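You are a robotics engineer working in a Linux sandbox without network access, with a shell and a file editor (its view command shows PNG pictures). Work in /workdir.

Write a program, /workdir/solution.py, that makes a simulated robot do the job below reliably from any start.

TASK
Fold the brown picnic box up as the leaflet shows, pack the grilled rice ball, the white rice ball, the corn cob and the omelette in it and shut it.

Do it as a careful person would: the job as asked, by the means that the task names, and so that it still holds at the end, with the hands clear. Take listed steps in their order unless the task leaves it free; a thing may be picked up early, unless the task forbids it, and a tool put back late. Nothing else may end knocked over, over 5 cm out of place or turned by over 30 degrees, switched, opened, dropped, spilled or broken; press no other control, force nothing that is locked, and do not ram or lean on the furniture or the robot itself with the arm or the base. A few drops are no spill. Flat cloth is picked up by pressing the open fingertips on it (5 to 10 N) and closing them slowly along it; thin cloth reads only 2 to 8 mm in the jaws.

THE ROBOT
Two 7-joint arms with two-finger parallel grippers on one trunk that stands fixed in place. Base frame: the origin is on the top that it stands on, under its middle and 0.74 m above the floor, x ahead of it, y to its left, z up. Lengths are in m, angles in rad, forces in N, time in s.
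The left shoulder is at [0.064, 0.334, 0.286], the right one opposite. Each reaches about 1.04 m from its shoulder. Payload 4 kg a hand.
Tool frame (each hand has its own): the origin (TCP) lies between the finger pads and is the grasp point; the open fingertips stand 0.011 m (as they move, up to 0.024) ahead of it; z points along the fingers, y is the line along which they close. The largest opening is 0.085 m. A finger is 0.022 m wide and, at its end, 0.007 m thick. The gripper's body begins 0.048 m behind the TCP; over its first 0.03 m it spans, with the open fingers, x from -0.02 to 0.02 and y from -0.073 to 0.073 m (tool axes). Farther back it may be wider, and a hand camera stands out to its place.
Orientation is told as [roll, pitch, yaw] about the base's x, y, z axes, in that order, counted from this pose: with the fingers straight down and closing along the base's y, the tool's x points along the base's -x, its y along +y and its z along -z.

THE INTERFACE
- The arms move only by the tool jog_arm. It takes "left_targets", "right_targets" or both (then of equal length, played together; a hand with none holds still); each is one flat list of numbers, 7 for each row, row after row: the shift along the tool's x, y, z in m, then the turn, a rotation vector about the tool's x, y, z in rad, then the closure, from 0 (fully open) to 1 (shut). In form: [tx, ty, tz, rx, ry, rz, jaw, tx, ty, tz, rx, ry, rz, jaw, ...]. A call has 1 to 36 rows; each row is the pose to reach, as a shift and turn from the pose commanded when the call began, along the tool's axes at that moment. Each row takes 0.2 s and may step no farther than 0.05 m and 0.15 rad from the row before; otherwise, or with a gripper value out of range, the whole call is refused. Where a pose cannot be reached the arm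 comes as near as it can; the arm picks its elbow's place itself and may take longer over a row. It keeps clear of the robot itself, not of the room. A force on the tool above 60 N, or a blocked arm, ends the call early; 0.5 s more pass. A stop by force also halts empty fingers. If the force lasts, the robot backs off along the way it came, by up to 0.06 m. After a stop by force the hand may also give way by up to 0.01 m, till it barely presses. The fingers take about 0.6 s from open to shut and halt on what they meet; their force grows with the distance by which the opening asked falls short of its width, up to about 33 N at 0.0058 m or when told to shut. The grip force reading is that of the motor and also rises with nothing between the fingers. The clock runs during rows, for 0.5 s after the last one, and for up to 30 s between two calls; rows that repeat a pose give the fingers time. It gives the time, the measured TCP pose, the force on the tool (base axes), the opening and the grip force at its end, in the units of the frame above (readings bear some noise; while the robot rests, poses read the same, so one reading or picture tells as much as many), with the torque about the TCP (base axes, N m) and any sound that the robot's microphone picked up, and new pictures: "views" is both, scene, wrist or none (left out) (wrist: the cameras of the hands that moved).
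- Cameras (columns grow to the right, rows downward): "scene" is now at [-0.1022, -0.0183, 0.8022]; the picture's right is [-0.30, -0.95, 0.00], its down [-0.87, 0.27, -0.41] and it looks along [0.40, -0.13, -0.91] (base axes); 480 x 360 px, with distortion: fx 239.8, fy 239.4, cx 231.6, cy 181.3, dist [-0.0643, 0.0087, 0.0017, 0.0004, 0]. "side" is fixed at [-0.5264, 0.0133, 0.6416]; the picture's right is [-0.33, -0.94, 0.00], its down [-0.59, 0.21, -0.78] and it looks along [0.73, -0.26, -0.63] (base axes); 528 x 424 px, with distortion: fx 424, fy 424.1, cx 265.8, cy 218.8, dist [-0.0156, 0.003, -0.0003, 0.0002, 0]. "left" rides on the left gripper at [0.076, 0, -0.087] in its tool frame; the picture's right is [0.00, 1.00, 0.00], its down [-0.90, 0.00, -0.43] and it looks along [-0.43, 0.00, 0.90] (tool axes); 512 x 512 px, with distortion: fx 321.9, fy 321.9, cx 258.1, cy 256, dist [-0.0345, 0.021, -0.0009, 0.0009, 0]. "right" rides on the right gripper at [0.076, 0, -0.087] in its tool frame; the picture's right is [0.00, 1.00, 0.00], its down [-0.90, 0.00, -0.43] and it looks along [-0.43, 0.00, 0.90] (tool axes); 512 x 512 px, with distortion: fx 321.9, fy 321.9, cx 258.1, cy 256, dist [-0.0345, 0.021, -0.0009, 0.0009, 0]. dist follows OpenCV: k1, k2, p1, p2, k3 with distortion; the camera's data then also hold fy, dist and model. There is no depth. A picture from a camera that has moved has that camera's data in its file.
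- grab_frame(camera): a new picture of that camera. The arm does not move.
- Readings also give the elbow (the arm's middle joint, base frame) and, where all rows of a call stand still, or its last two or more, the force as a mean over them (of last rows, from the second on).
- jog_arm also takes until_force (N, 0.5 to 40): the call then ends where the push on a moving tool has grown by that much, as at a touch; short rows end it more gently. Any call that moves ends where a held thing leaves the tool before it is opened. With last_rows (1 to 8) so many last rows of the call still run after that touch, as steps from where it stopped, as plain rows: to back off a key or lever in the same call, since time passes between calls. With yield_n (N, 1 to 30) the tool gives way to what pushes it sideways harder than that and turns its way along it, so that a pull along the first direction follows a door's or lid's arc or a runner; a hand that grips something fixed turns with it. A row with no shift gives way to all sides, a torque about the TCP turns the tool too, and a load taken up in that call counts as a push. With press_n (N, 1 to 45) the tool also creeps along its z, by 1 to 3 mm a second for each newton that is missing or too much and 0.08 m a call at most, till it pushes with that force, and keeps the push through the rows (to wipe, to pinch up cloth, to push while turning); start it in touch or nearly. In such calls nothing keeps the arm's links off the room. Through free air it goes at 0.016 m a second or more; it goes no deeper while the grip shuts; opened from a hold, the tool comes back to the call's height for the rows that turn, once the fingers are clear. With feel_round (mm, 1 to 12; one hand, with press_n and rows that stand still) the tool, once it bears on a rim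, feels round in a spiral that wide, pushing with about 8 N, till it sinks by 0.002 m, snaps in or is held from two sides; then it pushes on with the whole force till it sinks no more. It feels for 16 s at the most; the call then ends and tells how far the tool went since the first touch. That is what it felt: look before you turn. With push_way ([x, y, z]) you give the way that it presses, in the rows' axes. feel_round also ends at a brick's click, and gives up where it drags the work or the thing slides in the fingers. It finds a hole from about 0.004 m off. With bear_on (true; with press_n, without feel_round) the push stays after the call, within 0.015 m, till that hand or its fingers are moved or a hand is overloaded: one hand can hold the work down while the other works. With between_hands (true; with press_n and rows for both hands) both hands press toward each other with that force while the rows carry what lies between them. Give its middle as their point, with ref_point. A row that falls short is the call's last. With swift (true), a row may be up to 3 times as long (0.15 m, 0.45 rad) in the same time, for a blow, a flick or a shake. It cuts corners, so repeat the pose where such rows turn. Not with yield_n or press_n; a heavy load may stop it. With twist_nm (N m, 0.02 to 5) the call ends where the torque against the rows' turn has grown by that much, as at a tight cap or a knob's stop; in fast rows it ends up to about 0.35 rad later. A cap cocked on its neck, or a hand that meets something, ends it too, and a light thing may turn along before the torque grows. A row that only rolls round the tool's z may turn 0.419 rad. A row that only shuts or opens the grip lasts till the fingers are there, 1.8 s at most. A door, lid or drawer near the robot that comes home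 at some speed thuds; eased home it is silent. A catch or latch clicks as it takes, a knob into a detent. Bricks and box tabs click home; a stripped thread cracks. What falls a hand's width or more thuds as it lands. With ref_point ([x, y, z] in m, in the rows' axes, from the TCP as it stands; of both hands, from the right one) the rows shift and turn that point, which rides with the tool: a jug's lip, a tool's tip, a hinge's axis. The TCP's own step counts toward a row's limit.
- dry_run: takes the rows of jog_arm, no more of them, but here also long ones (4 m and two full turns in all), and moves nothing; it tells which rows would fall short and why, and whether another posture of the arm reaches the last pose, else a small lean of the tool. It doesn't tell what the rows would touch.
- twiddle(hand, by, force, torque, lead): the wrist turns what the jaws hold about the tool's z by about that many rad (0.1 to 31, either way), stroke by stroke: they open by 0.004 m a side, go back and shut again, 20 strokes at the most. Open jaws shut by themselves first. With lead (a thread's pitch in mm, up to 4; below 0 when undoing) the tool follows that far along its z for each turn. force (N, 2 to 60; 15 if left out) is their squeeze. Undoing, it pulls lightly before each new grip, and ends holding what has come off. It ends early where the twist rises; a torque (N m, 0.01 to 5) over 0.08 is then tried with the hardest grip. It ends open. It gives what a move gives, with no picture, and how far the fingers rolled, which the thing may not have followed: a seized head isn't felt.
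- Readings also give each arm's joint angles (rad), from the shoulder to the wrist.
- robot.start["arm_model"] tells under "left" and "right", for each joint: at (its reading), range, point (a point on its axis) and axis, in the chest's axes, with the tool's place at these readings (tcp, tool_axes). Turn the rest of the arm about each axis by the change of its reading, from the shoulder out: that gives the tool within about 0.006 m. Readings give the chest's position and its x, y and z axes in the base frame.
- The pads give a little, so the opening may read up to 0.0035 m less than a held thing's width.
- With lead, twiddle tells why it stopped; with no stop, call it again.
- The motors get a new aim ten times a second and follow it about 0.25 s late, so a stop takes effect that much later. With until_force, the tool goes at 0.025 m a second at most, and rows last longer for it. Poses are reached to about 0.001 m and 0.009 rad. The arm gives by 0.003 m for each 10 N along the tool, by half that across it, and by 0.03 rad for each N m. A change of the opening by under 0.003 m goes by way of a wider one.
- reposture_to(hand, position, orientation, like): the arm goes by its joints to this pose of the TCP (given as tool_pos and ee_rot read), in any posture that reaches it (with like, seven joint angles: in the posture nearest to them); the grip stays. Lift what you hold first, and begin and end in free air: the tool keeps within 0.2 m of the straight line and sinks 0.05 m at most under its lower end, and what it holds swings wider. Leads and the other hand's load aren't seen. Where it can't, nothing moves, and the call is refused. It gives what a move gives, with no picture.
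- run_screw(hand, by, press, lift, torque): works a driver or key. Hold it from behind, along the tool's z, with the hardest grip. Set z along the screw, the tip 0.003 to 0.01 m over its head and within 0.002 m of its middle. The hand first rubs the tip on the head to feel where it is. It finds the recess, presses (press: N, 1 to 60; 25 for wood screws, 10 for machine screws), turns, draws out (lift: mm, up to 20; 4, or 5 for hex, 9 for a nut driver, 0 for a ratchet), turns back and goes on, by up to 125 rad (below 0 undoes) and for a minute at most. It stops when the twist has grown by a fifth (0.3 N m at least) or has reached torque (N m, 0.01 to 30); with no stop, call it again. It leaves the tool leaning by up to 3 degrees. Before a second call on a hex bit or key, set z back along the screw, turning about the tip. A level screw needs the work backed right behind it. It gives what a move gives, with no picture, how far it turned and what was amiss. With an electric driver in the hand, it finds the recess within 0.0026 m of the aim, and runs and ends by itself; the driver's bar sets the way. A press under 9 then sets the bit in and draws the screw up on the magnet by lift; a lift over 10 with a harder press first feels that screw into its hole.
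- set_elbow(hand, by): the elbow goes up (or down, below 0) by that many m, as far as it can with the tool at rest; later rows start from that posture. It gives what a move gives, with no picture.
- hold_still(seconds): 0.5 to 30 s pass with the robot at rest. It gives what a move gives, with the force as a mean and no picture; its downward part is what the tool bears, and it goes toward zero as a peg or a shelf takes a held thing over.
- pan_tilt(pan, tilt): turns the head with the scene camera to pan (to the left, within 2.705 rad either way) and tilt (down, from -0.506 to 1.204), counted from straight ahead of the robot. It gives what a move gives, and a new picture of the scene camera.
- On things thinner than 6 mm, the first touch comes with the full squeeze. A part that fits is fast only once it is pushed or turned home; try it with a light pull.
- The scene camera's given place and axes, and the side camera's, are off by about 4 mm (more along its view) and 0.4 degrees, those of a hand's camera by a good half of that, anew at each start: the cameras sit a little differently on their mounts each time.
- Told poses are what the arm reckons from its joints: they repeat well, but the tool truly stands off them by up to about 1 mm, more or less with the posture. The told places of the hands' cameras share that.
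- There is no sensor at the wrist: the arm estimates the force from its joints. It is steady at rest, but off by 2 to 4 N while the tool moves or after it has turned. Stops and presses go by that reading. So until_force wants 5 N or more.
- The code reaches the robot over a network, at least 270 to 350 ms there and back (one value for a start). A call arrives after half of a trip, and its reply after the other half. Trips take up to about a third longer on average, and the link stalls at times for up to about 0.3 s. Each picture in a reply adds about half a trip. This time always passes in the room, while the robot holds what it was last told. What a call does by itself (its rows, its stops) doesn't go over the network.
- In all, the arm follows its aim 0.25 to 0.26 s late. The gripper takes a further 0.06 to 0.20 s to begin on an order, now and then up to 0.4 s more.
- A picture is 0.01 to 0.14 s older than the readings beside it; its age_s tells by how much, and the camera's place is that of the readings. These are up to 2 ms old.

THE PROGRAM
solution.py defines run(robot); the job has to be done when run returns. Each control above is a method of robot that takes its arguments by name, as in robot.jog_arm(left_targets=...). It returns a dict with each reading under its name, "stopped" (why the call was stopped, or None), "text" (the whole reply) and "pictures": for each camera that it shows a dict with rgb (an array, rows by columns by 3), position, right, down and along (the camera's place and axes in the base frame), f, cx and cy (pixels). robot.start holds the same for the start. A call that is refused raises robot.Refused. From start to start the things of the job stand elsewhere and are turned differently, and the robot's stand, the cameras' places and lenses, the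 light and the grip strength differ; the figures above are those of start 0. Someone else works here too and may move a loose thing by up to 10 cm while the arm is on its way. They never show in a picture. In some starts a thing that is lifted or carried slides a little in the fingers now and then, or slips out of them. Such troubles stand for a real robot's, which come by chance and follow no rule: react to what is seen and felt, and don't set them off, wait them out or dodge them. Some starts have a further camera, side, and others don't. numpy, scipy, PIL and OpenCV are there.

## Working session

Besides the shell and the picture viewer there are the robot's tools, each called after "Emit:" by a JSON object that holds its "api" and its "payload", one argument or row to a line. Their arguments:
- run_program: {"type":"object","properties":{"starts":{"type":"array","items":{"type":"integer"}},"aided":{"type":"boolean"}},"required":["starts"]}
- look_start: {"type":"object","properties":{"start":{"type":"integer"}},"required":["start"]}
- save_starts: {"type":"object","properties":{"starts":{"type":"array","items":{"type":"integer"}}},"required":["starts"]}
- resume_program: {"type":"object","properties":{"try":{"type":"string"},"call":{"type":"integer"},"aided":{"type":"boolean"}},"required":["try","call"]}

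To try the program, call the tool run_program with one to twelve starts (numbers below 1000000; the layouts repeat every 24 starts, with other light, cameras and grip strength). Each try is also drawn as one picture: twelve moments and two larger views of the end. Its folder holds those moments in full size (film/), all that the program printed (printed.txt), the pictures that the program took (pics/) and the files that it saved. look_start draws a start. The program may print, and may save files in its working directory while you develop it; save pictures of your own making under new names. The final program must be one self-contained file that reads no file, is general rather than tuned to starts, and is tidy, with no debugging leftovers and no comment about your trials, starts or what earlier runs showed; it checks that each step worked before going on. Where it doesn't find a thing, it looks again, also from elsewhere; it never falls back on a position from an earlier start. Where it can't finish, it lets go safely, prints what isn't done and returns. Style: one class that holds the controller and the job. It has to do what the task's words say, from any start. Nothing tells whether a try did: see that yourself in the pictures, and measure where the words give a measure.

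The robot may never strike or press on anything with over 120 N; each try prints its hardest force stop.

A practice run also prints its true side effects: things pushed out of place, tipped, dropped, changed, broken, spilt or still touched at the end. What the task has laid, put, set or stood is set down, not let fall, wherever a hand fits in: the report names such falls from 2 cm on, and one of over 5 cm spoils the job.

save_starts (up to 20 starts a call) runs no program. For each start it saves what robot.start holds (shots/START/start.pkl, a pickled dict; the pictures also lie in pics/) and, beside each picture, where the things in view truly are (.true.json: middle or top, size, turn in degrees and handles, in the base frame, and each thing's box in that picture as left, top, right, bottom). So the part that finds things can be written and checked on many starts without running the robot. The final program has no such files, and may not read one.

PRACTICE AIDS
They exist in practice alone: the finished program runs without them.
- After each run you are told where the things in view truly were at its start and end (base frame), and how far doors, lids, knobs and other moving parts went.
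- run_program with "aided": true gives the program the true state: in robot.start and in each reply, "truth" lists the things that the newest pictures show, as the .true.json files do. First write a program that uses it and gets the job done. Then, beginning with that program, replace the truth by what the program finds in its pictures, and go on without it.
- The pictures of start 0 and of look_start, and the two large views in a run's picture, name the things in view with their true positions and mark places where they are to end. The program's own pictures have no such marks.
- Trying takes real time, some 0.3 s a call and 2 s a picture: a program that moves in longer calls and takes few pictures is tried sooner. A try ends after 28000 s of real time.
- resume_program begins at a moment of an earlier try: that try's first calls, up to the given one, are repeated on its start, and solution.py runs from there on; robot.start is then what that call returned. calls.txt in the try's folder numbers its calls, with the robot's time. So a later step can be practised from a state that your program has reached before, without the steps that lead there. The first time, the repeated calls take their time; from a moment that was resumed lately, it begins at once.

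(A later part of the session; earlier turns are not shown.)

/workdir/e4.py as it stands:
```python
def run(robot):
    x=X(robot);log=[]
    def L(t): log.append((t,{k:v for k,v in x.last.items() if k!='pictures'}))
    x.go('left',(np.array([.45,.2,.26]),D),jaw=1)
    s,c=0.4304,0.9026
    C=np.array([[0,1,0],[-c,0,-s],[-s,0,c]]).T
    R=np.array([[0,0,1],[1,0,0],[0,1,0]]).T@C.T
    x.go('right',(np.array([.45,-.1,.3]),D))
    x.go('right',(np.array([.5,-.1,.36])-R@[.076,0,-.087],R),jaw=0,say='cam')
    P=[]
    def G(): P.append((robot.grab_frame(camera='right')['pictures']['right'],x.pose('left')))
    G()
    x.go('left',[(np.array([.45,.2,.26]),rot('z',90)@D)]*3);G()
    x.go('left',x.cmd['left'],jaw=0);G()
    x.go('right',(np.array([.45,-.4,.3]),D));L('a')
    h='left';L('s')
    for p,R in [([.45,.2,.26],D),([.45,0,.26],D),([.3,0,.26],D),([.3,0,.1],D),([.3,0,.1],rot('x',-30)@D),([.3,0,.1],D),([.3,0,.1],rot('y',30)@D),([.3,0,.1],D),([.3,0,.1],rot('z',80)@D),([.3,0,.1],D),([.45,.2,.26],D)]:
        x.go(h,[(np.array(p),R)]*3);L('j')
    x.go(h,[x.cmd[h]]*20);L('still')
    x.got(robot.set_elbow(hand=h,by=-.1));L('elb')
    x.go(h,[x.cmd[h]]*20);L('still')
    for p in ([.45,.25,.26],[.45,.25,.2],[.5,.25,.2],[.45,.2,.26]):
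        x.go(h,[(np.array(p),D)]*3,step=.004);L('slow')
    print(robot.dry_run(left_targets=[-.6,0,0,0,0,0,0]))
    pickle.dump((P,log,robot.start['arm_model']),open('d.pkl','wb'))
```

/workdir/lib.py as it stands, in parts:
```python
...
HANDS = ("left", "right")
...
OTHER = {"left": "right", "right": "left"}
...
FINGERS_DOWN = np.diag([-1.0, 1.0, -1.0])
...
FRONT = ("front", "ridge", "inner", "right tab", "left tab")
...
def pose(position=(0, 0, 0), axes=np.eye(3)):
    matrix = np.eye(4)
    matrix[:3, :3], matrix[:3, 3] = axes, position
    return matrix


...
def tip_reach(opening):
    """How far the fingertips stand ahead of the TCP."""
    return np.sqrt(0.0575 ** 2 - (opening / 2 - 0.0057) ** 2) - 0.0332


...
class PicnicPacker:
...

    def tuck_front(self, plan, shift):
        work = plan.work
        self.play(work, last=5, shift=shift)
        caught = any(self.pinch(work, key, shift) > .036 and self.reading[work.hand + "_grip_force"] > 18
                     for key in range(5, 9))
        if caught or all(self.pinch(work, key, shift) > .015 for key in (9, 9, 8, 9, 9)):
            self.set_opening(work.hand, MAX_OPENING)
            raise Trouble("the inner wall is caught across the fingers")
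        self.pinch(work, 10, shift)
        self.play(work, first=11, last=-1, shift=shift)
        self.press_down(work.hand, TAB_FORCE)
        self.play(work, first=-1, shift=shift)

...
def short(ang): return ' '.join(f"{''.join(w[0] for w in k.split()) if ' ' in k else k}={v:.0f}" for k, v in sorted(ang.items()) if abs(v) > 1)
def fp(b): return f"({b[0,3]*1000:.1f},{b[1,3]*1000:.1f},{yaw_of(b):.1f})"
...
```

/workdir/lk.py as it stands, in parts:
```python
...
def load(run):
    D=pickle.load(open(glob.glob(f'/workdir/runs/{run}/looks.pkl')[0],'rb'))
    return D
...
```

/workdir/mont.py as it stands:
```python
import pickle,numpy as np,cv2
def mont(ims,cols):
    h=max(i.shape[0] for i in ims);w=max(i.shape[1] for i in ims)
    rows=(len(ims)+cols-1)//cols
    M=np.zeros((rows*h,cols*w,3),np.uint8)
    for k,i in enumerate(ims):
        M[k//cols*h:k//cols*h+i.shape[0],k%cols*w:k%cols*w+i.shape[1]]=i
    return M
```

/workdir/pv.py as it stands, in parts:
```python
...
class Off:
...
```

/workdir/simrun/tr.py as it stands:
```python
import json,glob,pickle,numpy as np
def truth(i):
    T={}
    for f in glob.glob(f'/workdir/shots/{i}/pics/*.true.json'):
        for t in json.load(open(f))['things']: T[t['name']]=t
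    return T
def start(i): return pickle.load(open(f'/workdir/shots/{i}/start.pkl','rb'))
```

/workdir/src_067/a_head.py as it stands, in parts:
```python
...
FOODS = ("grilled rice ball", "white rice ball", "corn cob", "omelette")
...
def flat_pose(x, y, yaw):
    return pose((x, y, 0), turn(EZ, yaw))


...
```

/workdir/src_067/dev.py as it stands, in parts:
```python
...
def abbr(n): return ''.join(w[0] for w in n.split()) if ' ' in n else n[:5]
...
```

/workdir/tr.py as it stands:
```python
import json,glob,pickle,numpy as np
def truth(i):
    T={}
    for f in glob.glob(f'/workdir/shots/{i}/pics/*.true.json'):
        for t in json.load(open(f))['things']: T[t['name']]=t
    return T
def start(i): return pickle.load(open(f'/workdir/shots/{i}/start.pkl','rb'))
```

```bash
cd /workdir; export OMP_NUM_THREADS=1 OPENBLAS_NUM_THREADS=1; cat > tb.py <<'EOF'
"""tb.py RUN a-b : both hands' tips and forces in the box frame"""
from lib import *
import sys
def show(run,a,b):
    T={t['n']:t for t in pickle.load(open(f'runs/{run}/trace.pkl','rb'))}; box=None
    for n in range(a,b+1):
        t=T[n]; o=t.get('out',{})
        if 'left_tool_pos' not in o or t['k']=='grab_frame':
            if t.get('true') and t['true'][1]: print(n,t['k'],short({k:v for k,v in t['true'][1].items() if k in KEYS}), fp(np.linalg.inv(t['box'])@t['true'][0]) if t['true'][0] is not None else '')
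            continue
        box=t['box']; s=''
        for h in HANDS:
            R=Rotation.from_euler('xyz',o[h+'_ee_rot']).as_matrix()@FINGERS_DOWN; P=np.linalg.inv(box)@pose(o[h+'_tool_pos'],R); w=o[h+'_gripper_width']
            s+=f" | {h[0]} "+','.join('%.0f'%x for x in (P[:3,3]+P[:3,2]*tip_reach(min(w,.085)))*1000)+' F '+','.join('%.0f'%x for x in box[:3,:3].T@o[h+'_ft_force'])+(' w%.0f g%.0f'%(w*1000,o[h+'_grip_force']) if w>.001 else '')
        print(n,t['k'][:4],t['a'].get('hand',''.join(k[0] for k in t['a'] if 'targets' in k))[:2],t['who'][1][:8],'t%.0f'%o['clock'],s,(o.get('stopped') or '')[-70:-40],o.get('heard') or '')
KEYS=('back','lid','flap','left wing','right wing','front','ridge','inner')
if __name__=='__main__':
    for r in sys.argv[2:]: show(sys.argv[1],*map(int,r.split('-')))
EOF
python3 tb.py 067_start102 488-509; echo; python3 tb.py 067_start111 450-470; echo; python3 tb.py 067_start97 546-567; echo; grep " LID " runs/067_start1{01,09}/log.txt
```

```text
488 grab_frame back=34 flap=57 lw=103 ridge=89 rw=103 (0.3,-1.1,0.1)
489 grab_frame back=34 flap=57 lw=103 ridge=89 rw=103 (0.3,-1.1,0.1)
490 grab_frame back=34 flap=57 lw=103 ridge=89 rw=103 (0.3,-1.1,0.1)
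491 jog_ r play t1329  | l -359,179,517 F -0,1,-1 w42 g0 | r -0,-35,101 F -2,1,5  
492 jog_ l set_open t1331  | l -359,180,516 F -0,1,-1 | r -0,-35,101 F -2,0,5  
493 repo le <genexpr t1333  | l -254,247,306 F 1,-0,-0 | r -0,-35,101 F -2,0,5  
494 repo le <genexpr t1335  | l -116,177,156 F 1,0,-0 | r -0,-35,101 F -2,0,5  
495 repo le <genexpr t1337  | l 0,32,123 F 0,0,-0 | r -0,-35,101 F -2,0,4  
496 jog_ l play t1339  | l 0,32,78 F 0,0,1 | r -0,-35,101 F -2,0,5  
497 jog_ r play t1343  | l 0,32,78 F 0,-0,-0 | r -0,-77,76 F 0,-1,4  
498 jog_ rl shut_lid t1345  | l 0,25,68 F -0,0,-0 | r -0,-79,61 F 0,1,7  
499 jog_ rl shut_lid t1347  | l 0,22,56 F 0,0,0 | r 0,-98,62 F -1,1,4  
500 jog_ r play t1348  | l 0,22,56 F 0,0,0 | r 0,-102,126 F 0,-1,2  
501 hold  fold t1361  | l 0,22,56 F 0,0,0 | r 0,-103,127 F -0,-1,2  
502 jog_ l lift t1363  | l -0,22,107 F -0,1,-1 | r 0,-103,127 F 0,-1,2  
503 grab_frame back=84 flap=49 front=89 inner=90 lw=103 lid=65 ridge=89 rw=103 (-1.9,-87.3,-3.0)
504 grab_frame back=84 flap=49 front=89 inner=90 lw=103 lid=65 ridge=89 rw=103 (-1.9,-87.3,-3.0)
505 grab_frame back=84 flap=49 front=89 inner=90 lw=103 lid=65 ridge=89 rw=103 (-1.9,-87.3,-3.0)
506 repo le <genexpr t1376  | l -98,191,187 F 1,0,0 | r 0,-103,126 F 0,-1,2  
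507 repo le <genexpr t1378  | l -242,252,258 F 1,-0,-0 | r 0,-103,127 F 1,-1,2  
508 repo le <genexpr t1381  | l -391,233,366 F 1,-1,-2 | r 0,-103,127 F 1,-1,1  
509 repo ri <genexpr t1384  | l -391,234,365 F 0,-1,-2 | r -7,-83,250 F -0,-1,-0  

450 grab_frame back=34 flap=52 lw=103 rw=103 (-0.1,0.9,-0.1)
451 grab_frame back=34 flap=52 lw=103 rw=103 (-0.1,0.9,-0.1)
452 jog_ r play t1205  | l 269,-297,517 F -1,-1,2 w40 g0 | r -0,-35,101 F 3,2,0  
453 jog_ l set_open t1206  | l 268,-297,516 F -1,-0,2 | r -0,-35,102 F 3,2,-1  
454 repo le <genexpr t1208  | l 115,-187,403 F -2,-1,2 | r -0,-35,102 F 2,2,-0  
455 repo le <genexpr t1210  | l 58,6,220 F -2,0,1 | r -0,-35,102 F 1,2,-1  
456 repo le <genexpr t1213  | l 40,33,123 F -1,-0,-1 | r -0,-35,102 F 1,2,-1  
457 jog_ l play t1214  | l 40,33,79 F -2,1,-0 | r -0,-35,102 F 1,2,-1  
458 jog_ r play t1218  | l 40,33,79 F -2,1,-1 | r 0,-77,77 F 0,-2,-1  
459 jog_ rl shut_lid t1220  | l 40,24,64 F -1,2,-0 | r -0,-79,61 F 1,-1,4  
460 jog_ rl shut_lid t1222  | l 40,22,56 F 1,1,6 | r -0,-97,63 F -2,3,-2  
461 jog_ r play t1224  | l 39,23,56 F 1,2,6 | r -0,-102,127 F -0,1,-3  
462 hold  fold t1236  | l 39,23,57 F -0,2,6 | r -0,-102,127 F -0,1,-3  
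463 jog_ l lift t1239  | l 40,22,103 F -1,1,-1 | r -0,-102,127 F -1,0,-1  
464 grab_frame back=84 flap=49 front=89 inner=90 lw=103 lid=69 ridge=89 rw=103 (-0.3,-36.6,1.4)
465 grab_frame back=84 flap=49 front=89 inner=90 lw=103 lid=69 ridge=89 rw=103 (-0.3,-36.6,1.4)
466 grab_frame back=84 flap=49 front=89 inner=90 lw=103 lid=69 ridge=89 rw=103 (-0.3,-36.6,1.4)
467 repo ri <genexpr t1250  | l 40,22,103 F -0,1,-1 | r -132,-29,224 F 2,1,-3  
468 repo ri <genexpr t1252  | l 40,22,103 F -0,2,-1 | r -194,78,367 F 2,2,-4  
469 repo ri <genexpr t1254  | l 40,22,103 F -0,2,-1 | r -161,200,516 F -0,0,-5  
470 repo le <genexpr t1258  | l -5,-32,250 F -0,0,1 | r -162,200,516 F 1,0,-4  

546 grab_frame back=35 flap=57 lw=103 rw=103 (-0.8,-0.5,-0.1)
547 grab_frame back=35 flap=57 lw=103 rw=103 (-0.8,-0.5,-0.1)
548 jog_ r play t1559  | l -354,438,524 F 0,2,-0 w70 g0 | r 0,-35,101 F -1,1,1  
549 jog_ l set_open t1561  | l -350,439,518 F 0,2,0 | r 0,-35,101 F -1,1,1  
550 repo le <genexpr t1564  | l -162,351,435 F 0,2,1 | r 0,-35,101 F -1,1,1  
551 repo le <genexpr t1566  | l -39,202,294 F -0,1,1 | r 0,-35,101 F -0,1,1  
552 repo le <genexpr t1568  | l -0,32,123 F 0,1,2 | r 0,-35,101 F 0,1,1  
553 jog_ l play t1570  | l -0,33,78 F 0,1,2 | r 0,-35,101 F -1,1,1  
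554 jog_ r play t1574  | l -0,35,80 F -3,3,4 | r -0,-78,75 F -2,-3,0  
555 jog_ rl shut_lid t1576  | l 3,32,76 F -5,9,12 | r 1,-82,59 F 2,-10,2  
556 jog_ rl shut_lid t1577  | l 2,25,64 F -3,5,10 | r -0,-97,62 F -2,2,-0  
557 jog_ r play t1579  | l 2,25,64 F -3,5,10 | r -1,-102,126 F -1,-1,-0  
558 hold  fold t1592  | l 3,24,64 F -3,2,10 | r -1,-102,126 F -1,1,0  
559 jog_ l lift t1595  | l 0,23,106 F -1,3,3 | r -1,-102,126 F -0,0,-1  
560 grab_frame back=82 flap=68 front=89 inner=89 lw=103 lid=61 ridge=90 rw=103 (1.5,-5.2,-0.2)
561 grab_frame back=82 flap=68 front=89 inner=89 lw=103 lid=61 ridge=90 rw=103 (1.5,-5.3,-0.2)
562 grab_frame back=82 flap=68 front=89 inner=89 lw=103 lid=61 ridge=90 rw=103 (1.5,-5.3,-0.2)
563 repo le <genexpr t1608  | l -35,193,286 F -2,1,-1 | r -1,-102,125 F -1,0,-0  
564 repo le <genexpr t1611  | l -159,346,432 F -1,1,0 | r -1,-102,125 F -0,1,-1  
565 repo le <genexpr t1614  | l -350,439,516 F -0,2,3 | r -1,-102,126 F 0,1,1  
566 repo ri <genexpr t1615  | l -350,439,516 F -0,2,3 | r 20,-54,197 F -1,0,0  
567 repo ri <genexpr t1617  | l -350,439,516 F -1,2,2 | r 3,-5,250 F -1,0,-0  

runs/067_start101/log.txt:#388 LID 0.7 r(-0,302)z(0.2,0.0)x(0.0,1.0) l(40,33)z(-0.5,-0.0)x(0.0,1.0) at(414.8,-369.2,138.3) t1481
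runs/067_start109/log.txt:#458 LID 0.8 r(0,301)z(-0.2,-0.0)x(0.0,1.0) l(-40,33)z(0.5,0.0)x(0.0,1.0) at(379.2,-381.2,-66.1) t1893
```

```bash
cd /workdir; export OMP_NUM_THREADS=1 OPENBLAS_NUM_THREADS=1; cat > t31.py <<'EOF'
from lib import *
import glob
for run in sorted(glob.glob('runs/06[357]_start*')):
    try: T=pickle.load(open(f'{run}/trace.pkl','rb'))
    except Exception: continue
    L=[i for i,t in enumerate(T) if 'shut_lid' in t['who'] and t['k']=='jog_arm']
    if not L: continue
    i0=L[0]; box=T[i0]['box']; pre=[t['true'] for t in T[i0-4:i0] if t.get('true') and t['true'][0] is not None]
    post=next((t['true'] for t in T[i0:] if t['k']=='grab_frame' and t.get('true') and t['true'][0] is not None),None)
    s=''
    two=[i for i in L if 'left_targets' in T[i]['a'] and 'right_targets' in T[i]['a']][:2]
    if len(two)<2: continue
    A='left' if 'left_targets' in T[i0]['a'] else 'right'
    def tip(i,h):
        o=T[i]['out']; R=Rotation.from_euler('xyz',o[h+'_ee_rot']).as_matrix()@FINGERS_DOWN; P=np.linalg.inv(box)@pose(o[h+'_tool_pos'],R)
        return ','.join('%.0f'%x for x in (P[:3,3]+P[:3,2]*.024)[1:]*1000)+'F'+','.join('%.0f'%x for x in (box[:3,:3].T@o[h+'_ft_force'])[1:])
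    for i in two: s+=f' |A {tip(i,A)} B {tip(i,OTHER[A])}'
    print(run[5:].replace('start',''),short({k:v for k,v in pre[-1][1].items() if k in('back','flap')}) if pre else '', fp(np.linalg.inv(pre[-1][0])@post[0]) if pre and post else '',s)
EOF
python3 t31.py
```

```text
063_10 back=35 flap=57 (1.7,0.2,1.0)  |A -83,60F-7,1 B 29,74F5,6 |A -97,62F1,0 B 22,58F-0,2
063_26 back=34 flap=51 (-0.2,-2.5,-0.9)  |A -85,57F-11,-2 B 28,72F11,11 |A -97,60F-3,-4 B 23,56F2,3
063_29 back=35 flap=54 (-1.2,-0.6,-1.2)  |A -82,59F-4,1 B 30,73F6,7 |A -98,62F1,0 B 22,54F2,4
063_33 back=34 flap=56 (1.4,-1.2,0.1)  |A -83,60F-10,4 B 30,73F2,10 |A -97,62F-2,2 B 22,58F-2,6
063_37 back=34 flap=51 (1.6,-0.5,1.5)  |A -82,58F-6,1 B 30,73F7,8 |A -98,63F-1,-0 B 22,54F1,2
063_38 back=34 flap=51 (0.9,0.5,2.0)  |A -83,59F-3,1 B 30,77F9,8 |A -97,62F5,-4 B 23,59F3,5
063_39 back=35 flap=57 (-0.3,-2.6,0.3)  |A -84,61F-9,-1 B 29,74F11,7 |A -98,63F2,-2 B 22,57F1,0
063_7 back=35 flap=51 (2.0,-1.6,1.4)  |A -83,59F-5,0 B 30,75F4,6 |A -98,61F-0,-3 B 22,56F1,3
065_16 back=34 flap=57 (-0.8,5.8,0.0)  |A -81,60F-5,1 B 26,68F6,5 |A -97,63F-1,-2 B 23,52F2,5
065_17 back=34 flap=57 (-0.4,-0.2,0.7)  |A -82,60F-8,-2 B 29,71F9,9 |A -98,63F1,-3 B 22,56F0,6
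065_19 back=35 flap=51 (-0.5,-3.0,0.2)  |A -85,61F-12,0 B 28,74F8,9 |A -98,63F2,2 B 22,58F1,4
065_20 back=35 flap=57 (-0.5,-2.7,0.1)  |A -84,60F-12,-0 B 29,72F11,13 |A -97,63F1,-1 B 22,57F4,7
065_21 back=34 flap=57 (-2.3,-0.7,-1.2)  |A -82,59F-6,2 B 31,74F5,6 |A -97,62F0,3 B 22,54F-0,3
065_23 back=35 flap=57 (-1.1,-2.3,0.5)  |A -84,61F-4,-0 B 29,74F12,10 |A -97,63F6,0 B 21,57F3,2
065_28 back=34 flap=51 (-2.0,0.4,-2.5)  |A -82,60F-7,0 B 31,73F8,11 |A -97,63F0,-0 B 22,55F0,5
065_31 back=34 flap=51 (2.2,-3.5,0.8)  |A -83,58F-10,0 B 30,75F6,10 |A -97,61F1,-1 B 22,56F0,6
065_35 back=34 flap=57 (-0.3,-2.1,-1.2)  |A -82,59F-6,5 B 32,76F8,12 |A -97,62F4,2 B 22,60F-1,6
065_42 back=35 flap=57 (-1.6,-0.7,-1.3)  |A -82,59F-5,-0 B 29,73F4,9 |A -97,62F0,0 B 21,54F-1,6
065_56 back=35 flap=57 (0.3,-4.2,0.3)  |A -86,60F-12,-0 B 30,75F8,14 |A -98,62F1,-1 B 23,59F-2,6
065_70 back=35 flap=57 (-0.0,-4.7,0.3)  |A -85,60F-10,0 B 29,72F8,11 |A -96,61F2,-0 B 22,57F2,6
067_101 back=35 flap=56 (-1.2,-1.3,-1.2)  |A -82,59F-6,1 B 30,73F3,6 |A -97,62F0,1 B 22,53F0,5
067_102 back=34 flap=57 (-2.3,-86.3,-3.1)  |A -79,61F1,7 B 25,68F0,-0 |A -98,62F1,4 B 22,56F0,0
067_105 back=34 flap=57 (2.4,-3.6,1.9)  |A -83,60F-5,-1 B 32,75F9,8 |A -97,62F3,-4 B 22,55F2,2
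067_106 back=35 flap=50 (0.8,-2.6,1.3)  |A -83,59F-9,-2 B 30,73F9,4 |A -98,62F-1,-2 B 22,53F1,-0
067_108 back=34 flap=57 (0.6,-2.3,0.1)  |A -84,60F-12,1 B 31,75F10,9 |A -97,62F1,2 B 21,59F2,3
067_109 back=34 flap=57 (2.1,1.3,0.9)  |A -82,59F-8,3 B 30,73F6,6 |A -97,62F-2,0 B 23,54F2,4
067_111 back=34 flap=52 (-0.0,-37.4,1.5)  |A -79,61F-1,4 B 24,64F2,-0 |A -97,63F3,-2 B 22,56F1,6
067_97 back=35 flap=57 (2.4,-4.7,-0.0)  |A -82,59F-10,2 B 32,76F9,12 |A -97,62F2,-0 B 25,64F5,10
067_98 back=34 flap=50 (-0.1,9.1,0.6)  |A -80,60F-5,-1 B 24,67F1,3 |A -98,63F-2,2 B 22,55F-1,1
067_99 back=34 flap=51 (2.0,-1.4,1.2)  |A -83,59F-8,2 B 31,78F6,5 |A -98,62F-4,2 B 21,59F-0,2
```

```bash
cd /workdir; grep -h " in(" runs/067_start97/log.txt | head -5 | cut -c1-120; sed -n 68,82p runs/067_start97/log.txt | cut -c1-250; export OMP_NUM_THREADS=1; python3 tb.py 067_start97 396-408; ls runs/067_start97/film runs/067_start97/pics | head -20; cat t27.py
```

```text
#479   r47 grb ok m0.92 sh1.00 z3 h26 err(1,1,-3.4) tilt 0 in(39.8,36.9,28.2)
#496   r51 wrb ok m0.90 sh1.00 z3 h26 err(-2,-1,-0.6) tilt 0 in(-38.4,37.6,-0.0)
#514   r55 cc ok m0.81 sh1.00 z3 h27 err(-1,1,-0.0) tilt 0 in(-36.7,-32.4,30.0)
#541   r61 omele ok m0.86 sh0.98 z3 h22 err(-1,0,0.7) tilt 0 in(39.8,-32.7,31.3)
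#390 BACK 0.7 l(-22,295)z(0.5,0.3)x(0.9,-0.2) r(41,-83)z(-0.2,-0.0)x(1.0,0.0) at(254.4,-415.0,-47.5) t1855
#402   r39 FIRM slr m0.78 s123 d1.1 moved(-1,0,0.2) err(0,0,-0.1) 
#403 TROUBLE the left hand was stopped (stopped in row 18 (left hand): the held thing left the tool; the commanded pose is now the measured one) 403:STOP  the held thing left the tool; the comma
#409 SURVEY
#433   r40 loose lrssss m0.46 s52 d1.7 [-11,-1 m0.59 l105] [75 m0.64 l32] / rlrssss m0.46 s96 d1.5 [-12,-1 m0.60 l182] [68 m0.62 l25] moved(1,-5,-0.3) err(1,-4,-0.3) flap=89
#435   r41 grb ok m0.96 sh1.00 z12 h26 err(0,-0,0.4) tilt 0
#435   r41 wrb ok m0.83 sh1.00 z12 h26 err(1,-1,-1.6) tilt 0
#435   r41 cc ok m0.85 sh1.00 z12 h27 err(0,-1,-0.0) tilt 0
#435   r41 omele ok m0.86 sh1.00 z12 h22 err(0,-0,0.6) tilt 0
#435   table(247.5,-92.5,45.0) leaflet(281.3,8.9,-44.3) board(509.1,-454.9,-30.6) errs (-2,1,-1.3) (1,-0,0.4)
#435 BACK 0.8 l(-22,295)z(0.5,0.3)x(0.9,-0.2) r(41,-83)z(-0.2,0.0)x(-1.0,0.0) at(251.6,-418.5,-47.6) t2229
#449   r42 FIRM slr m0.65 s53 d1.3 moved(0,0,-0.1) err(1,0,-0.1) flap=89
#459   r43 loose slr m0.71 s184 d1.7 [35,34 m0.71 l33] [59 m0.71 l18] moved(-0,0,0.2) err(0,1,0.1) back=35
#459 GRB 0.5 r(229,47)z(-0.2,0.1)x(0.9,-0.2)  at(251.8,-418.2,-47.5) t2330
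#466   r44 grb ok m0.94 sh1.00 z12 h26 err(1,-1,4.7) tilt 0
396 repo le <genexpr t1139  | l -22,295,77 F 3,2,2 | r 42,-83,88 F -0,-2,-1 w40 g0  
397 jog_ l set_open t1141  | l -24,294,79 F 2,3,2 w51 g0 | r 42,-83,88 F 0,-3,-2 w40 g0  
398 jog_ r ease_to t1145  | l -24,294,79 F 3,3,2 w51 g0 | r 41,-83,28 F 0,1,1 w40 g0  
399 jog_ r set_open t1146  | l -24,294,79 F 3,3,2 w51 g0 | r 41,-83,26 F 1,-0,2 w10 g22  
400 grab_frame flap=103 front=90 inner=88 lw=103 ridge=92 rw=103 (-0.6,-0.1,0.3)
401 grab_frame flap=103 front=90 inner=88 lw=103 ridge=92 rw=103 (-0.7,-0.1,0.3)
402 grab_frame flap=103 front=90 inner=88 lw=103 ridge=92 rw=103 (-0.6,-0.1,0.3)
403 jog_ l play t1155  | l -23,229,174 F 0,2,2 | r 42,-84,26 F -2,2,-0 w10 g23 e held thing left the tool; th 
404 jog_ l free_han t1156  | l -24,231,174 F 2,1,1 | r 42,-84,26 F -2,2,-0 w10 g23  
405 jog_ l set_open t1157  | l -24,231,174 F 2,2,1 w16 g0 | r 42,-84,26 F -1,2,0 w10 g22  
406 jog_ l lift t1160  | l -24,231,224 F 1,3,2 w16 g0 | r 42,-84,26 F -0,3,0 w10 g22  
407 jog_ r free_han t1161  | l -24,231,224 F 1,2,1 w16 g0 | r 42,-84,28 F -1,2,1 w10 g23  
408 jog_ r set_open t1163  | l -24,231,224 F 2,2,1 w16 g0 | r 42,-84,28 F -0,1,0 w16 g0  
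runs/067_start97/film:
00_0s.png
01_139s.png
02_300s.png
03_571s.png
04_709s.png
05_944s.png
06_1120s.png
07_1186s.png
08_1360s.png
09_1549s.png
10_1735s.png
11_1897s.png

runs/067_start97/pics:
000_left.json
000_left.png
000_right.json
000_right.png
000_scene.json
from pv import *
import sys
O=Off(sys.argv[1]); ims=[]; T={}; want=eval(sys.argv[2])
for n,r in enumerate(O.R):
    T.update(r['T'])
    if n not in want: continue
    name=FOODS[want[n]]
    for v in O.views(n):
        if v.name=='scene': continue
        p=pixels(v,np.array(T[name]['centre'])); im=cv2.resize(cv2.getRectSubPix(colour(v).astype(np.uint8),(200,200),tuple(map(float,np.clip(p,0,511)))),(260,260))
        cv2.putText(im,f"{n} t{T[name].get('tilt')} z{T[name]['centre'][2]}",(4,16),0,.5,(255,255,0)); ims.append(im)
ims+=[0*ims[0]]*(-len(ims)%5)
cv2.imwrite('v/a.png',np.vstack([np.hstack(ims[i:i+5]) for i in range(0,len(ims),5)])[...,::-1])
```

```bash
cd /workdir; export OMP_NUM_THREADS=1; cat > t32.py <<'EOF'
from pv import *
import sys
O=Off(sys.argv[1])
for n in eval(sys.argv[2]):
    r=O.R[n]; print(n,r['what'],short(r['ang']))
    b=r['box'] if r['box'] is not None else r['after']['box']
    print('   ',[(abbr(f),fp(np.linalg.inv(b)@flat_pose(*r['T'][f]['centre'][:2],r['T'][f]['yaw']))) for f in FOODS if f in r['T']])
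EOF
python3 t32.py 067_start97 '[39,43,61,62,63,64]'; cat pv.py | head -40 | cut -c1-200
```

```text
39 measure flap=103 front=90 inner=88 lfe=90 ls=91 lw=103 ridge=92 rfe=90 rs=90 rw=103
    [('grb', '(232.0,48.2,46.2)'), ('wrb', '(188.6,204.4,8.2)'), ('cc', '(212.3,122.5,16.2)'), ('omele', '(166.8,277.8,22.2)')]
43 check back=35 flap=57 front=90 inner=89 lfe=90 ls=91 lw=103 ridge=90 rbe=89 rs=90
    [('grb', '(230.8,54.4,46.6)'), ('wrb', '(186.3,210.2,8.6)'), ('cc', '(210.5,128.5,16.6)'), ('omele', '(163.9,283.5,22.6)')]
61 food back=35 front=89 inner=89 lbe=89 lfe=90 ls=91 ridge=90 rbe=89 rs=90 rw=103
    [('grb', '(37.3,40.1,31.6)'), ('wrb', '(-36.4,43.8,0.6)'), ('cc', '(-34.5,-31.1,29.6)'), ('omele', '(40.6,-32.0,30.6)')]
62 measure back=35 flap=57 lbe=89 lw=103 rbe=89 rs=90 rw=103
    [('grb', '(37.7,40.2,31.8)'), ('wrb', '(-36.1,43.7,0.8)'), ('cc', '(-33.9,-31.3,29.8)'), ('omele', '(41.2,-31.9,30.8)')]
63 check back=82 flap=68 front=89 inner=89 lbe=89 lfe=90 ls=91 lw=103 lid=50 ridge=90 rbe=89 rs=90 rw=103
    [('grb', '(37.2,30.8,31.2)'), ('wrb', '(-35.8,34.3,0.2)'), ('cc', '(-35.0,-41.4,29.2)'), ('omele', '(39.3,-42.0,29.2)')]
64 measure back=51 flap=68 front=89 inner=89 ls=91 lw=103 lid=50 ridge=90 rbe=89 rs=90 rw=103
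    [('grb', '(36.9,42.1,31.7)'), ('wrb', '(-36.2,45.0,0.7)'), ('cc', '(-34.7,-30.7,29.7)'), ('omele', '(39.7,-30.7,29.7)')]
from lib import *; from lk import *
class Off:
    def __init__(s,run):
        s.D=load(run); s.R=s.D['record']; st=dict(s.D['start']); st['pictures']={c:s.R[0]['views'][0]['pic'] for c in CAMERAS}
        s.d=PicnicPacker(type('R',(),{'start':st})()); s.i=int(run.split('start')[1])%24
    def views(s,n):
        d=s.d; return [make_view(v['name'],{**v['pic'],'rgb':rgb(v)},np.concatenate([d.spheres(h,v['joints'][h][None],v['opening'][h])[0] for h in HANDS]+[d.columns(),POST])) for v in s.R[n]['views']]
    def nominal(s,n): return {k:v for k,v in s.R[n]['angles'].items() if abs(v)>3}
def colour(v):
    l,w,g,c=v.shades.transpose(2,0,1); m=l-g/3; return np.clip(np.exp(np.dstack([m+w/2,m+g,m-w/2]))-8,0,255)*(.6+.4*c[...,None])
def overlay(v,box,angles,k=1):
    im=cv2.resize(colour(v).astype(np.uint8),None,fx=k,fy=k,interpolation=cv2.INTER_CUBIC); e=card_edges(v,box_frames(box,angles))
    for p,m in zip(e.places,matched(e)): cv2.circle(im,tuple((((p+.5)*k-.5)*16).round().astype(int).tolist()),20,(int(255*(1-m)),int(255*m),0),-1,cv2.LINE_AA,4)
    return im
RUNS=['051_start5','051_start13','051_start18','055_start2','055_start9']
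from tr import start,truth
def shot(i):
    st=start(i); d=PicnicPacker(type('R',(),{'start':st})())
    sp=np.concatenate([d.present_spheres(h) for h in HANDS]+[d.columns(),POST])
    return d,[make_view(c,st['pictures'][c],sp) for c in CAMERAS]
def feat(v,ref):
    s=v.shades[...,:3]-ref; return [np.clip(128+s[...,0]*130,0,255),np.clip(70+s[...,1]*170,0,255),np.clip(128+s[...,2]*600,0,255)]

def draw(v,items,k=1):
    im=cv2.resize(colour(v).astype(np.uint8),None,fx=k,fy=k,interpolation=cv2.INTER_CUBIC)
    for pat,fr in items:
        c,sh=contrasts(v,pat,fr[None])
        for p,m,s in zip(pixels(v,placed(fr,pat.pairs.mean(1))),c[0],sh[0]):
            if s: cv2.circle(im,tuple((((p+.5)*k-.5)*16).round().astype(int).tolist()),24,(int(255*min(1,1-m)),int(255*max(m,0)),0),-1,cv2.LINE_AA,4)
    return im
def miss(a,b,sym=360):
    e=place_of(np.linalg.inv(b)@a); return np.array([e[0]*1000,e[1]*1000,(e[2]+sym/2)%sym-sym/2]).round(1)
def true_leaflet(t): return flat_pose(*t['centre'][:2],t['yaw'])@pose((0,-.0965,0))
```

```bash
cd /workdir
grep -A100 -m1 " INNER " runs/067_start110/log.txt | grep -v " ok m\|table(" | cut -c1-250 | head -30; export OMP_NUM_THREADS=1
```

```text
#259 INNER 1.3 r(18,-214)z(-0.5,-0.1)x(-0.0,-1.0) l(0,70)z(-0.2,-0.3)x(1.0,-0.0) at(212.1,212.5,-29.4) t1222
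#271   r30 FIRM slr m0.72 s83 d1.1 moved(-0,-1,0.0) err(1,0,-0.2) 
#280   r31 loose slr m0.61 s175 d1.5 [51,144 m0.62 l41] moved(0,0,-0.2) err(1,1,-0.4) front=50 inner=34 ridge=57
#280 FRONT 0.3 r(-3,-99)z(-0.2,0.4)x(-1.0,-0.1) l(40,160)z(0.0,-0.3)x(1.0,-0.0) at(211.8,212.1,-29.5) t1293
#291   r32 FIRM slr m0.70 s165 d1.2 moved(-0,0,0.2) err(1,1,-0.0) inner=34 ridge=57
#296 TROUBLE the inner wall is caught across the fingers 294:STOP  the held thing left the tool; the comma
#301 SURVEY
#324   r33 loose lrssss m0.62 s227 d1.6 [53,121 m0.69 l48] / rlrssss m0.61 s256 d1.5 [52,122 m0.69 l76] moved(-0,5,-0.2) err(1,-1,0.0) front=51 inner=44 ridge=27
#329 FRONT 0.5 r(25,-99)z(0.0,0.4)x(-1.0,0.0) l(-40,210)z(-0.2,-0.3)x(0.7,-0.7) at(213.5,216.7,-29.6) t1565
#345   r35 FIRM slr m0.71 s156 d1.2 moved(-0,0,-0.0) err(1,-1,-0.1) inner=44 ridge=27
#349 TROUBLE the inner wall is caught across the fingers
#354 SURVEY
#376   r36 loose lrssss m0.61 s222 d1.6 [54,130 m0.70 l55] / rlrssss m0.59 s247 d1.4 [52,131 m0.68 l77] moved(1,1,-0.2) err(2,-0,0.0) front=51 inner=54 ridge=26
#382   r37 grb NO m0.91 sh0.72 z12 h26 err(2,-0,7.2) tilt 0
#387 FRONT 0.5 r(0,-99)z(-0.0,0.4)x(-1.0,0.0) l(-40,210)z(0.0,-0.3)x(1.0,-0.0) at(215.1,217.7,-29.8) t1859
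#403   r40 FIRM slr m0.69 s158 d1.1 moved(-0,0,-0.0) err(1,-0,-0.1) inner=54 ridge=26
#407 TROUBLE the inner wall is caught across the fingers
#412 SURVEY
#434   r41 loose lrssss m0.63 s213 d1.6 [51,125 m0.70 l35] / rlrssss m0.61 s254 d1.4 [51,128 m0.67 l72] moved(-0,2,0.1) err(1,-1,0.1) front=51 inner=55 ridge=19
#439 FRONT 0.4 r(-3,-99)z(-0.2,0.4)x(1.0,0.1) l(0,210)z(-0.2,-0.3)x(1.0,-0.0) at(215.7,219.9,-29.7) t2192
#453   r43 FIRM slr m0.60 s106 d1.2 moved(-1,-0,0.0) err(1,-1,0.0) inner=55 ridge=19
#457 TROUBLE the inner wall is caught across the fingers
#462 SURVEY
#485   r44 loose lrssss m0.62 s218 d1.6 [54,131 m0.72 l29] / rlrssss m0.61 s284 d1.4 [51,136 m0.70 l86] moved(1,2,0.0) err(1,-0,-0.0) front=51 inner=55 ridge=26
#490 FRONT 0.5 r(0,-99)z(0.0,0.4)x(-1.0,0.0) l(0,160)z(-0.2,-0.3)x(0.7,-0.7) at(217.0,221.6,-29.7) t2482
#509   r46 FIRM slr m0.69 s176 d1.1 moved(-0,0,0.0) err(1,-0,-0.0) inner=55 ridge=26
#537   r47 loose slr m0.29 s-13 d2.6 [98,289 m0.33 l3] / rslr m0.16 s-138 d2.6 [91,256 m0.18 l15] / rrslr m0.13 s-283 d2.7 [91,261 m0.13 l15] / rrrslr m0.17 s-299 d2.4 [92,265 m0.16 l22] moved(0,0,0.0) err(-94,-52,85.6) front=50 inner=68 ridge=32 514
#537 TROUBLE the box cannot be made out
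#548 END real 2704
```

```bash
cd /workdir; export OMP_NUM_THREADS=1 OPENBLAS_NUM_THREADS=1; cat > t33.py <<'EOF'
from lib import *
import glob,sys
for run in sorted(glob.glob(f'runs/{sys.argv[1]}_start*')):
    try: T=pickle.load(open(f'{run}/trace.pkl','rb'))
    except Exception: continue
    L=[i for i,t in enumerate(T) if 'tuck_front' in t['who'] and t['k']=='jog_arm']
    for i0 in [i for i in L if T[i-1]['k']!='jog_arm']:
        box=T[i0]['box']; pre=[t['true'] for t in T[i0-4:i0] if t.get('true') and t['true'][0] is not None]
        h='left' if 'left_targets' in T[i0]['a'] else 'right'; s=''
        for i in range(i0,i0+5):
            if T[i]['k']!='jog_arm' or T[i]['who'][1]!='play': s+=' CAUGHT'; break
            o=T[i]['out']; R=box[:3,:3].T@Rotation.from_euler('xyz',o[h+'_ee_rot']).as_matrix()@FINGERS_DOWN
            s+=(' lean%3.0f'%np.degrees(np.arcsin(R[0,2])) if i==i0 else '')+' %.0f/%.0f'%(o[h+'_gripper_width']*1e3,o[h+'_grip_force'])+'!'*bool(o['stopped'])
        a=pre[-1][1] if pre else {}
        print(run[5:].replace('start',''),[round(a.get(k,0)) for k in FRONT[:3]],'dy%.0f'%((np.linalg.inv(box)@pre[-1][0])[1,3]*1e3) if pre else '',s)
EOF
python3 t33.py '06[357]'; python3 tb.py 067_start110 292-296 346-349
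```

```text
063_10 [49, 57, 34] dy1  lean -0 52/0 48/2 42/2 34/2 28/1
063_26 [50, 57, 34] dy-0  lean -0 53/1 50/0! 50/1 42/2! 42/2
063_29 [49, 57, 34] dy-1  lean  0 53/1 50/2 47/9! 44/5 35/1!
063_32 [50, 57, 34] dy-0  lean  0 52/1 48/1 42/2 33/2 28/3!
063_33 [49, 57, 34] dy-1  lean 27 53/1 49/2! 50/1 45/3 35/2
063_37 [50, 56, 35] dy-0  lean-14 52/1 50/1 54/4! 44/4 34/1
063_38 [50, 57, 34] dy-1  lean-14 52/1 48/2 44/8 34/3 26/3
063_39 [50, 57, 35] dy0  lean-14 52/1 50/1 43/2 34/1 27/1
063_39 [89, 87, 92] dy-0  lean-14 53/2 49/2 42/2 34/0 27/1
063_46 [50, 57, 34] dy0  lean 14 52/1 48/2 43/1! 42/0 34/1!
063_7 [49, 57, 34] dy1  lean 14 52/0 50/1 42/1! 42/1 35/1
065_16 [50, 57, 34] dy2  lean  0 52/1 47/1 43/3! 42/2 34/1
065_17 [50, 57, 29] dy-0  lean-14 53/2 49/3 42/1! 42/1 35/1
065_19 [50, 57, 35] dy-1  lean-14 53/1 49/2 42/0! 43/1 34/1!
065_20 [50, 57, 34] dy-0  lean-27 53/2 50/2 45/3! 43/2 34/1!
065_21 [50, 56, 35] dy-0  lean-14 53/1 58/23 CAUGHT
065_21 [51, 47, 35] dy-0  lean-14 52/1 50/2 43/2 34/2 27/2!
065_23 [50, 57, 34] dy0  lean -0 52/1 49/2 42/1 34/2 27/2
065_28 [51, 57, 32] dy-1  lean 14 53/2 49/2 44/5 32/3 28/2
065_31 [50, 57, 34] dy1  lean-14 52/1 49/1 41/2 37/1! 35/2
065_31 [89, 88, 91] dy0  lean-14 52/1 50/1 43/1 34/1 27/1
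065_35 [50, 57, 34] dy-0  lean  0 53/1 49/0 42/1! 42/0 32/2
065_42 [49, 57, 34] dy1  lean -0 52/1 49/2 42/2 35/1 28/2
065_56 [50, 57, 34] dy0  lean-14 53/1 48/2 42/1! 42/1 33/1
065_70 [49, 57, 34] dy-1  lean-14 52/1 48/2 43/2 35/3 28/4
067_101 [49, 57, 34] dy-0  lean  0 53/1 48/0 42/3 34/2 26/4
067_102 [50, 57, 35] dy1  lean -0 53/1 50/1 43/1 34/1 28/2!
067_105 [49, 57, 34] dy-0  lean  0 52/1 48/2 42/2 35/2 28/3
067_106 [50, 57, 34] dy2  lean -0 53/1 50/3 42/0! 46/2! CAUGHT
067_106 [50, 56, 34] dy0  lean -0 52/1 50/1 43/3 34/2! 34/2
067_108 [50, 57, 35] dy-1  lean-14 53/2 48/2 45/1! 43/1 36/0
067_109 [49, 56, 35] dy0  lean  0 52/1 49/1 41/2 33/2 26/3
067_110 [50, 57, 34] dy-1  lean-14 53/1 50/2 55/16! 51/28 CAUGHT
067_110 [51, 27, 44] dy1  lean -0 58/20 52/9 49/25 CAUGHT
067_110 [51, 26, 54] dy0  lean -0 52/1 49/2 50/19 CAUGHT
067_110 [51, 19, 55] dy1  lean-14 56/15 52/9 47/21 CAUGHT
067_110 [51, 26, 55] dy0  lean  0 52/1 50/1 42/2 35/2 27/2!
067_111 [50, 57, 34] dy0  lean -0 53/1 50/1 41/2 34/1 27/3
067_96 [50, 57, 34] dy-0  lean-14 52/1 48/2 42/1! 42/1 34/1
067_97 [50, 57, 35] dy-1  lean-14 53/1 55/10! 55/13 53/20 CAUGHT
067_97 [51, 57, 35] dy-1  lean-14 53/2 50/2 42/3 35/3 28/3
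067_98 [50, 57, 34] dy2  lean-27 53/1 48/1 43/2! 42/1 35/2
067_99 [50, 57, 34] dy1  lean-14 53/1 48/1 45/1! 42/1 33/1
292 jog_ r play t788  | l 41,160,3 F -2,-0,37 | r -1,-65,57 F -0,-0,0 w53 g1  
293 jog_ r play t790  | l 41,160,3 F -2,0,37 | r -0,-66,34 F 2,-2,4 w50 g2  
294 jog_ r play t792  | l 41,161,4 F -1,0,6 | r 1,-70,28 F -1,-0,1 w55 g16 e held thing left the tool; th 
295 jog_ r play t793  | l 42,162,4 F -0,3,6 | r 0,-71,25 F -0,-5,2 w51 g28  
296 jog_ r set_open t795  | l 42,162,4 F -0,2,5 | r 4,-76,34 F 1,2,2 w85 g0  
346 jog_ r play t965  | l -40,210,3 F -1,0,36 | r 25,-69,54 F -2,-6,-1 w58 g20  
347 jog_ r play t967  | l -40,210,3 F -1,-0,36 | r 25,-71,31 F 2,-8,6 w52 g9  
348 jog_ r play t969  | l -40,210,3 F -1,-0,36 | r 25,-71,30 F 3,-7,20 w49 g25  
349 jog_ r set_open t971  | l -40,210,3 F -1,0,36 | r 25,-74,39 F 1,1,1 w85 g0  
```

```bash
cd /workdir; export OMP_NUM_THREADS=1 OPENBLAS_NUM_THREADS=1; python3 tb.py 067_start110 510-529 | cut -c1-150; grep -n " FRONT " -A1 runs/067_start101/log.txt | cut -c1-60; 
```

```text
510 jog_ r play t1501  | l 1,160,3 F -2,-0,38 | r 0,-63,55 F 1,-4,-1 w52 g1  
511 jog_ r play t1503  | l 1,160,3 F -2,0,37 | r -0,-66,31 F 1,-4,1 w50 g1  
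512 jog_ r play t1504  | l 1,160,3 F -2,-0,38 | r 0,-68,21 F 2,-3,2 w42 g2  
513 jog_ r play t1506  | l 1,160,3 F -1,-0,38 | r 0,-71,14 F 1,-4,2 w35 g2  
514 jog_ r play t1508  | l 1,160,4 F 2,-1,4 | r 0,-75,9 F 2,-1,-1 w27 g2 e held thing left the tool; th 
515 jog_ r play t1509  | l 1,160,4 F 1,-1,4 | r 0,-75,9 F 3,-1,1 w27 g2  
516 jog_ r play t1512  | l 1,160,4 F 1,-1,4 | r -0,-83,7 F 1,-0,-1 w9 g28  
517 jog_ r play t1513  | l 1,160,4 F 1,-1,4 | r -0,-83,8 F 2,1,1 w30 g1  
518 jog_ r play t1518  | l 1,161,4 F 1,2,5 | r -0,-82,54 F 2,-3,1 w15 g24  
519 jog_ r press_do t1521  | l 1,161,5 F 1,1,8 | r 2,-86,42 F -0,-1,-0 w10 g44  
520 jog_ r press_do t1523  | l 2,160,4 F 1,-2,5 | r 4,-89,30 F 0,1,0 w10 g42  
521 jog_ r press_do t1525  | l 2,159,4 F 2,-2,4 | r 6,-91,19 F 2,2,0 w10 g42  
522 jog_ r press_do t1526  | l 2,159,4 F 2,-2,4 | r 6,-91,13 F -3,-1,12 w10 g42  
523 jog_ r play t1528  | l -0,155,9 F 1,-9,18 | r 1,-81,80 F 2,10,-11 w14 g44  
524 jog_ l lift t1531  | l 1,160,101 F 1,-1,-2 | r 0,-81,86 F -2,-1,-1 w9 g40  
525 grab_frame back=-10 front=90 inner=111 lid=6 ridge=69 (-0.5,2.9,-0.1)
526 grab_frame back=-10 front=90 inner=111 lid=6 ridge=69 (-0.5,2.9,-0.1)
527 grab_frame back=-10 front=90 inner=111 lid=6 ridge=69 (-0.5,2.9,-0.1)
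528 repo le <genexpr t1540  | l 35,294,285 F 1,-2,-0 | r -0,-81,86 F -1,-1,-1 w9 g40  
529 repo le <genexpr t1542  | l -40,322,516 F 0,-1,0 | r -0,-81,86 F -2,-2,-0 w9 g40  
29:#153 FRONT 0.2 r(-0,-99)z(-0.0,0.4)x(1.0,0.0) l(40,210)z(
30-#164   r16 FIRM slr m0.71 s144 d1.2 moved(-0,0,0.1) err(-
```

```bash
cd /workdir
grep -v "^#[0-9]*   " runs/067_start96/log.txt | cut -c1-150 | head -24; grep -m2 "table(" runs/067_start96/log.txt; cat plot.py | cut -c1-200
```

```text
#0 SURVEY
#17 SHIFT 4 to (105.1,-128.7,53.2) t270
#32 LS 2.0 l(-157,35)z(-0.3,-0.2)x(-1.0,0.0) r(55,70)z(-0.4,0.6)x(-0.1,-0.8) at(127.1,-150.7,53.8) t327
#56 SHIFT 2 to (128.3,-178.3,53.7) t440
#73 RS 2.2 l(157,-65)z(0.1,-0.2)x(-1.0,-0.0) r(-55,-70)z(0.0,0.7)x(0.7,-0.5) at(129.0,-178.0,53.9) t489
#97 LBE 0.3 l(-147,118)z(0.0,-0.2)x(0.0,1.0) r(-10,-170)z(-0.3,0.2)x(-0.0,-1.0) at(130.7,-180.1,55.2) t574
#114 RFE 1.0 l(147,-125)z(-0.0,-0.2)x(-0.0,1.0) r(-35,-170)z(-0.2,0.3)x(-1.0,-0.0) at(134.0,-179.0,54.2) t629
#133 SHIFT 3 to (188.3,-178.8,54.4) t720
#146 RBE 0.5 l(147,118)z(0.0,0.0)x(-0.0,-1.0) r(-35,-170)z(-0.2,0.3)x(-0.0,-1.0) at(188.2,-178.6,54.4) t759
#164 LFE 0.9 r(-147,-119)z(0.0,0.5)x(0.0,0.9) l(35,40)z(0.0,0.0)x(0.7,-0.7) at(188.1,-180.0,54.5) t811
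#182 INNER 1.0 r(0,-214)z(-0.2,-0.1)x(-0.0,-1.0) l(-0,70)z(0.0,-0.3)x(-1.0,0.0) at(186.9,-173.9,54.9) t870
#203 FRONT 0.3 r(-3,-99)z(-0.2,0.4)x(1.0,0.1) l(-40,115)z(0.0,0.0)x(-0.0,-1.0) at(185.8,-171.0,54.6) t956
#230 SHIFT 5 to (227.3,-269.2,46.4) t1067
#246 LW 0.6 l(-144,205)z(-0.1,-0.2)x(-1.0,0.0) r(60,205)z(-0.3,0.2)x(0.7,-0.7) at(227.2,-268.8,46.6) t1121
#270 SHIFT 5 to (113.4,-173.0,65.8) t1221
#287 FLAP 1.3 r(-20,362)z(0.2,0.1)x(-0.0,-1.0) l(-20,150)z(-0.3,0.5)x(-0.1,-0.9) at(113.8,-172.5,65.9) t1264
#313 TROUBLE the hands cannot get at the right wing
#319 SURVEY
#355 TROUBLE the hands cannot get at the right wing
#358 SURVEY
#376 TROUBLE the hands cannot get at the right wing
#379 SURVEY
#401 TROUBLE the hands cannot get at the right wing
#404 SURVEY
#17   table(172.5,-20.0,45.3) leaflet(228.1,2.6,-49.1) board(395.3,-362.6,-50.0) errs (-2,1,-1.1) (0,-1,0.0)
#355   table(173.8,-18.8,45.3) leaflet(229.7,2.9,-48.7) board(395.3,-361.8,-50.3) errs (-1,3,-0.8) (1,-1,-0.3)
from lib import *
from mont import mont
import cv2
def draw(L, boxes=(), S=330, label=''):
    T=flat_pose(*L['table']); Ti=np.linalg.inv(T)
    im=np.full((int(.9*S),int(1.36*S),3),255,np.uint8)
    def px(p):
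        p=placed(Ti,np.atleast_2d(p)); return np.stack([(.68-p[:,1])*S,(.45-p[:,0])*S],-1).round().astype(np.int32)
    def rect(F,a,b,c,th=1): cv2.polylines(im,[px(placed(F,[[a[0],a[1],0],[b[0],a[1],0],[b[0],b[1],0],[a[0],b[1],0]]))],True,c,th)
    rect(T,(-.35,-.6),(.35,.6),(0,150,0))
    rect(flat_pose(*L['leaflet']),(-.21,0),(.21,.19),(200,0,0))
    rect(flat_pose(*L['board']),(-.05,-.16),(.05,.16),(0,150,200),2)
    for p in ((.064,.334,0),(.064,-.334,0)): cv2.circle(im,tuple(px(p)[0].tolist()),int(.05*S),(0,0,0),2)
    rect(np.eye(4),(-.1,-.03),(.075,.03),(0,0,0)); rect(np.eye(4),(-.042,-.042),(.042,.042),(0,0,0),2)
    for B,ang,c in [(flat_pose(*L['box']),{},(40,80,140))]+list(boxes):
        fr=panel_frames(ang)
        for n,p in PANELS.items(): cv2.polylines(im,[px(placed(B@fr[n],p.outline))],True,c,1)
    cv2.putText(im,label,(3,14),0,.5,(0,0,255),1)
    return im
if __name__=='__main__':
    cv2.imwrite('v/a.png',mont([draw(LAY[i],label=str(i),S=300) for i in range(24)],4))
```

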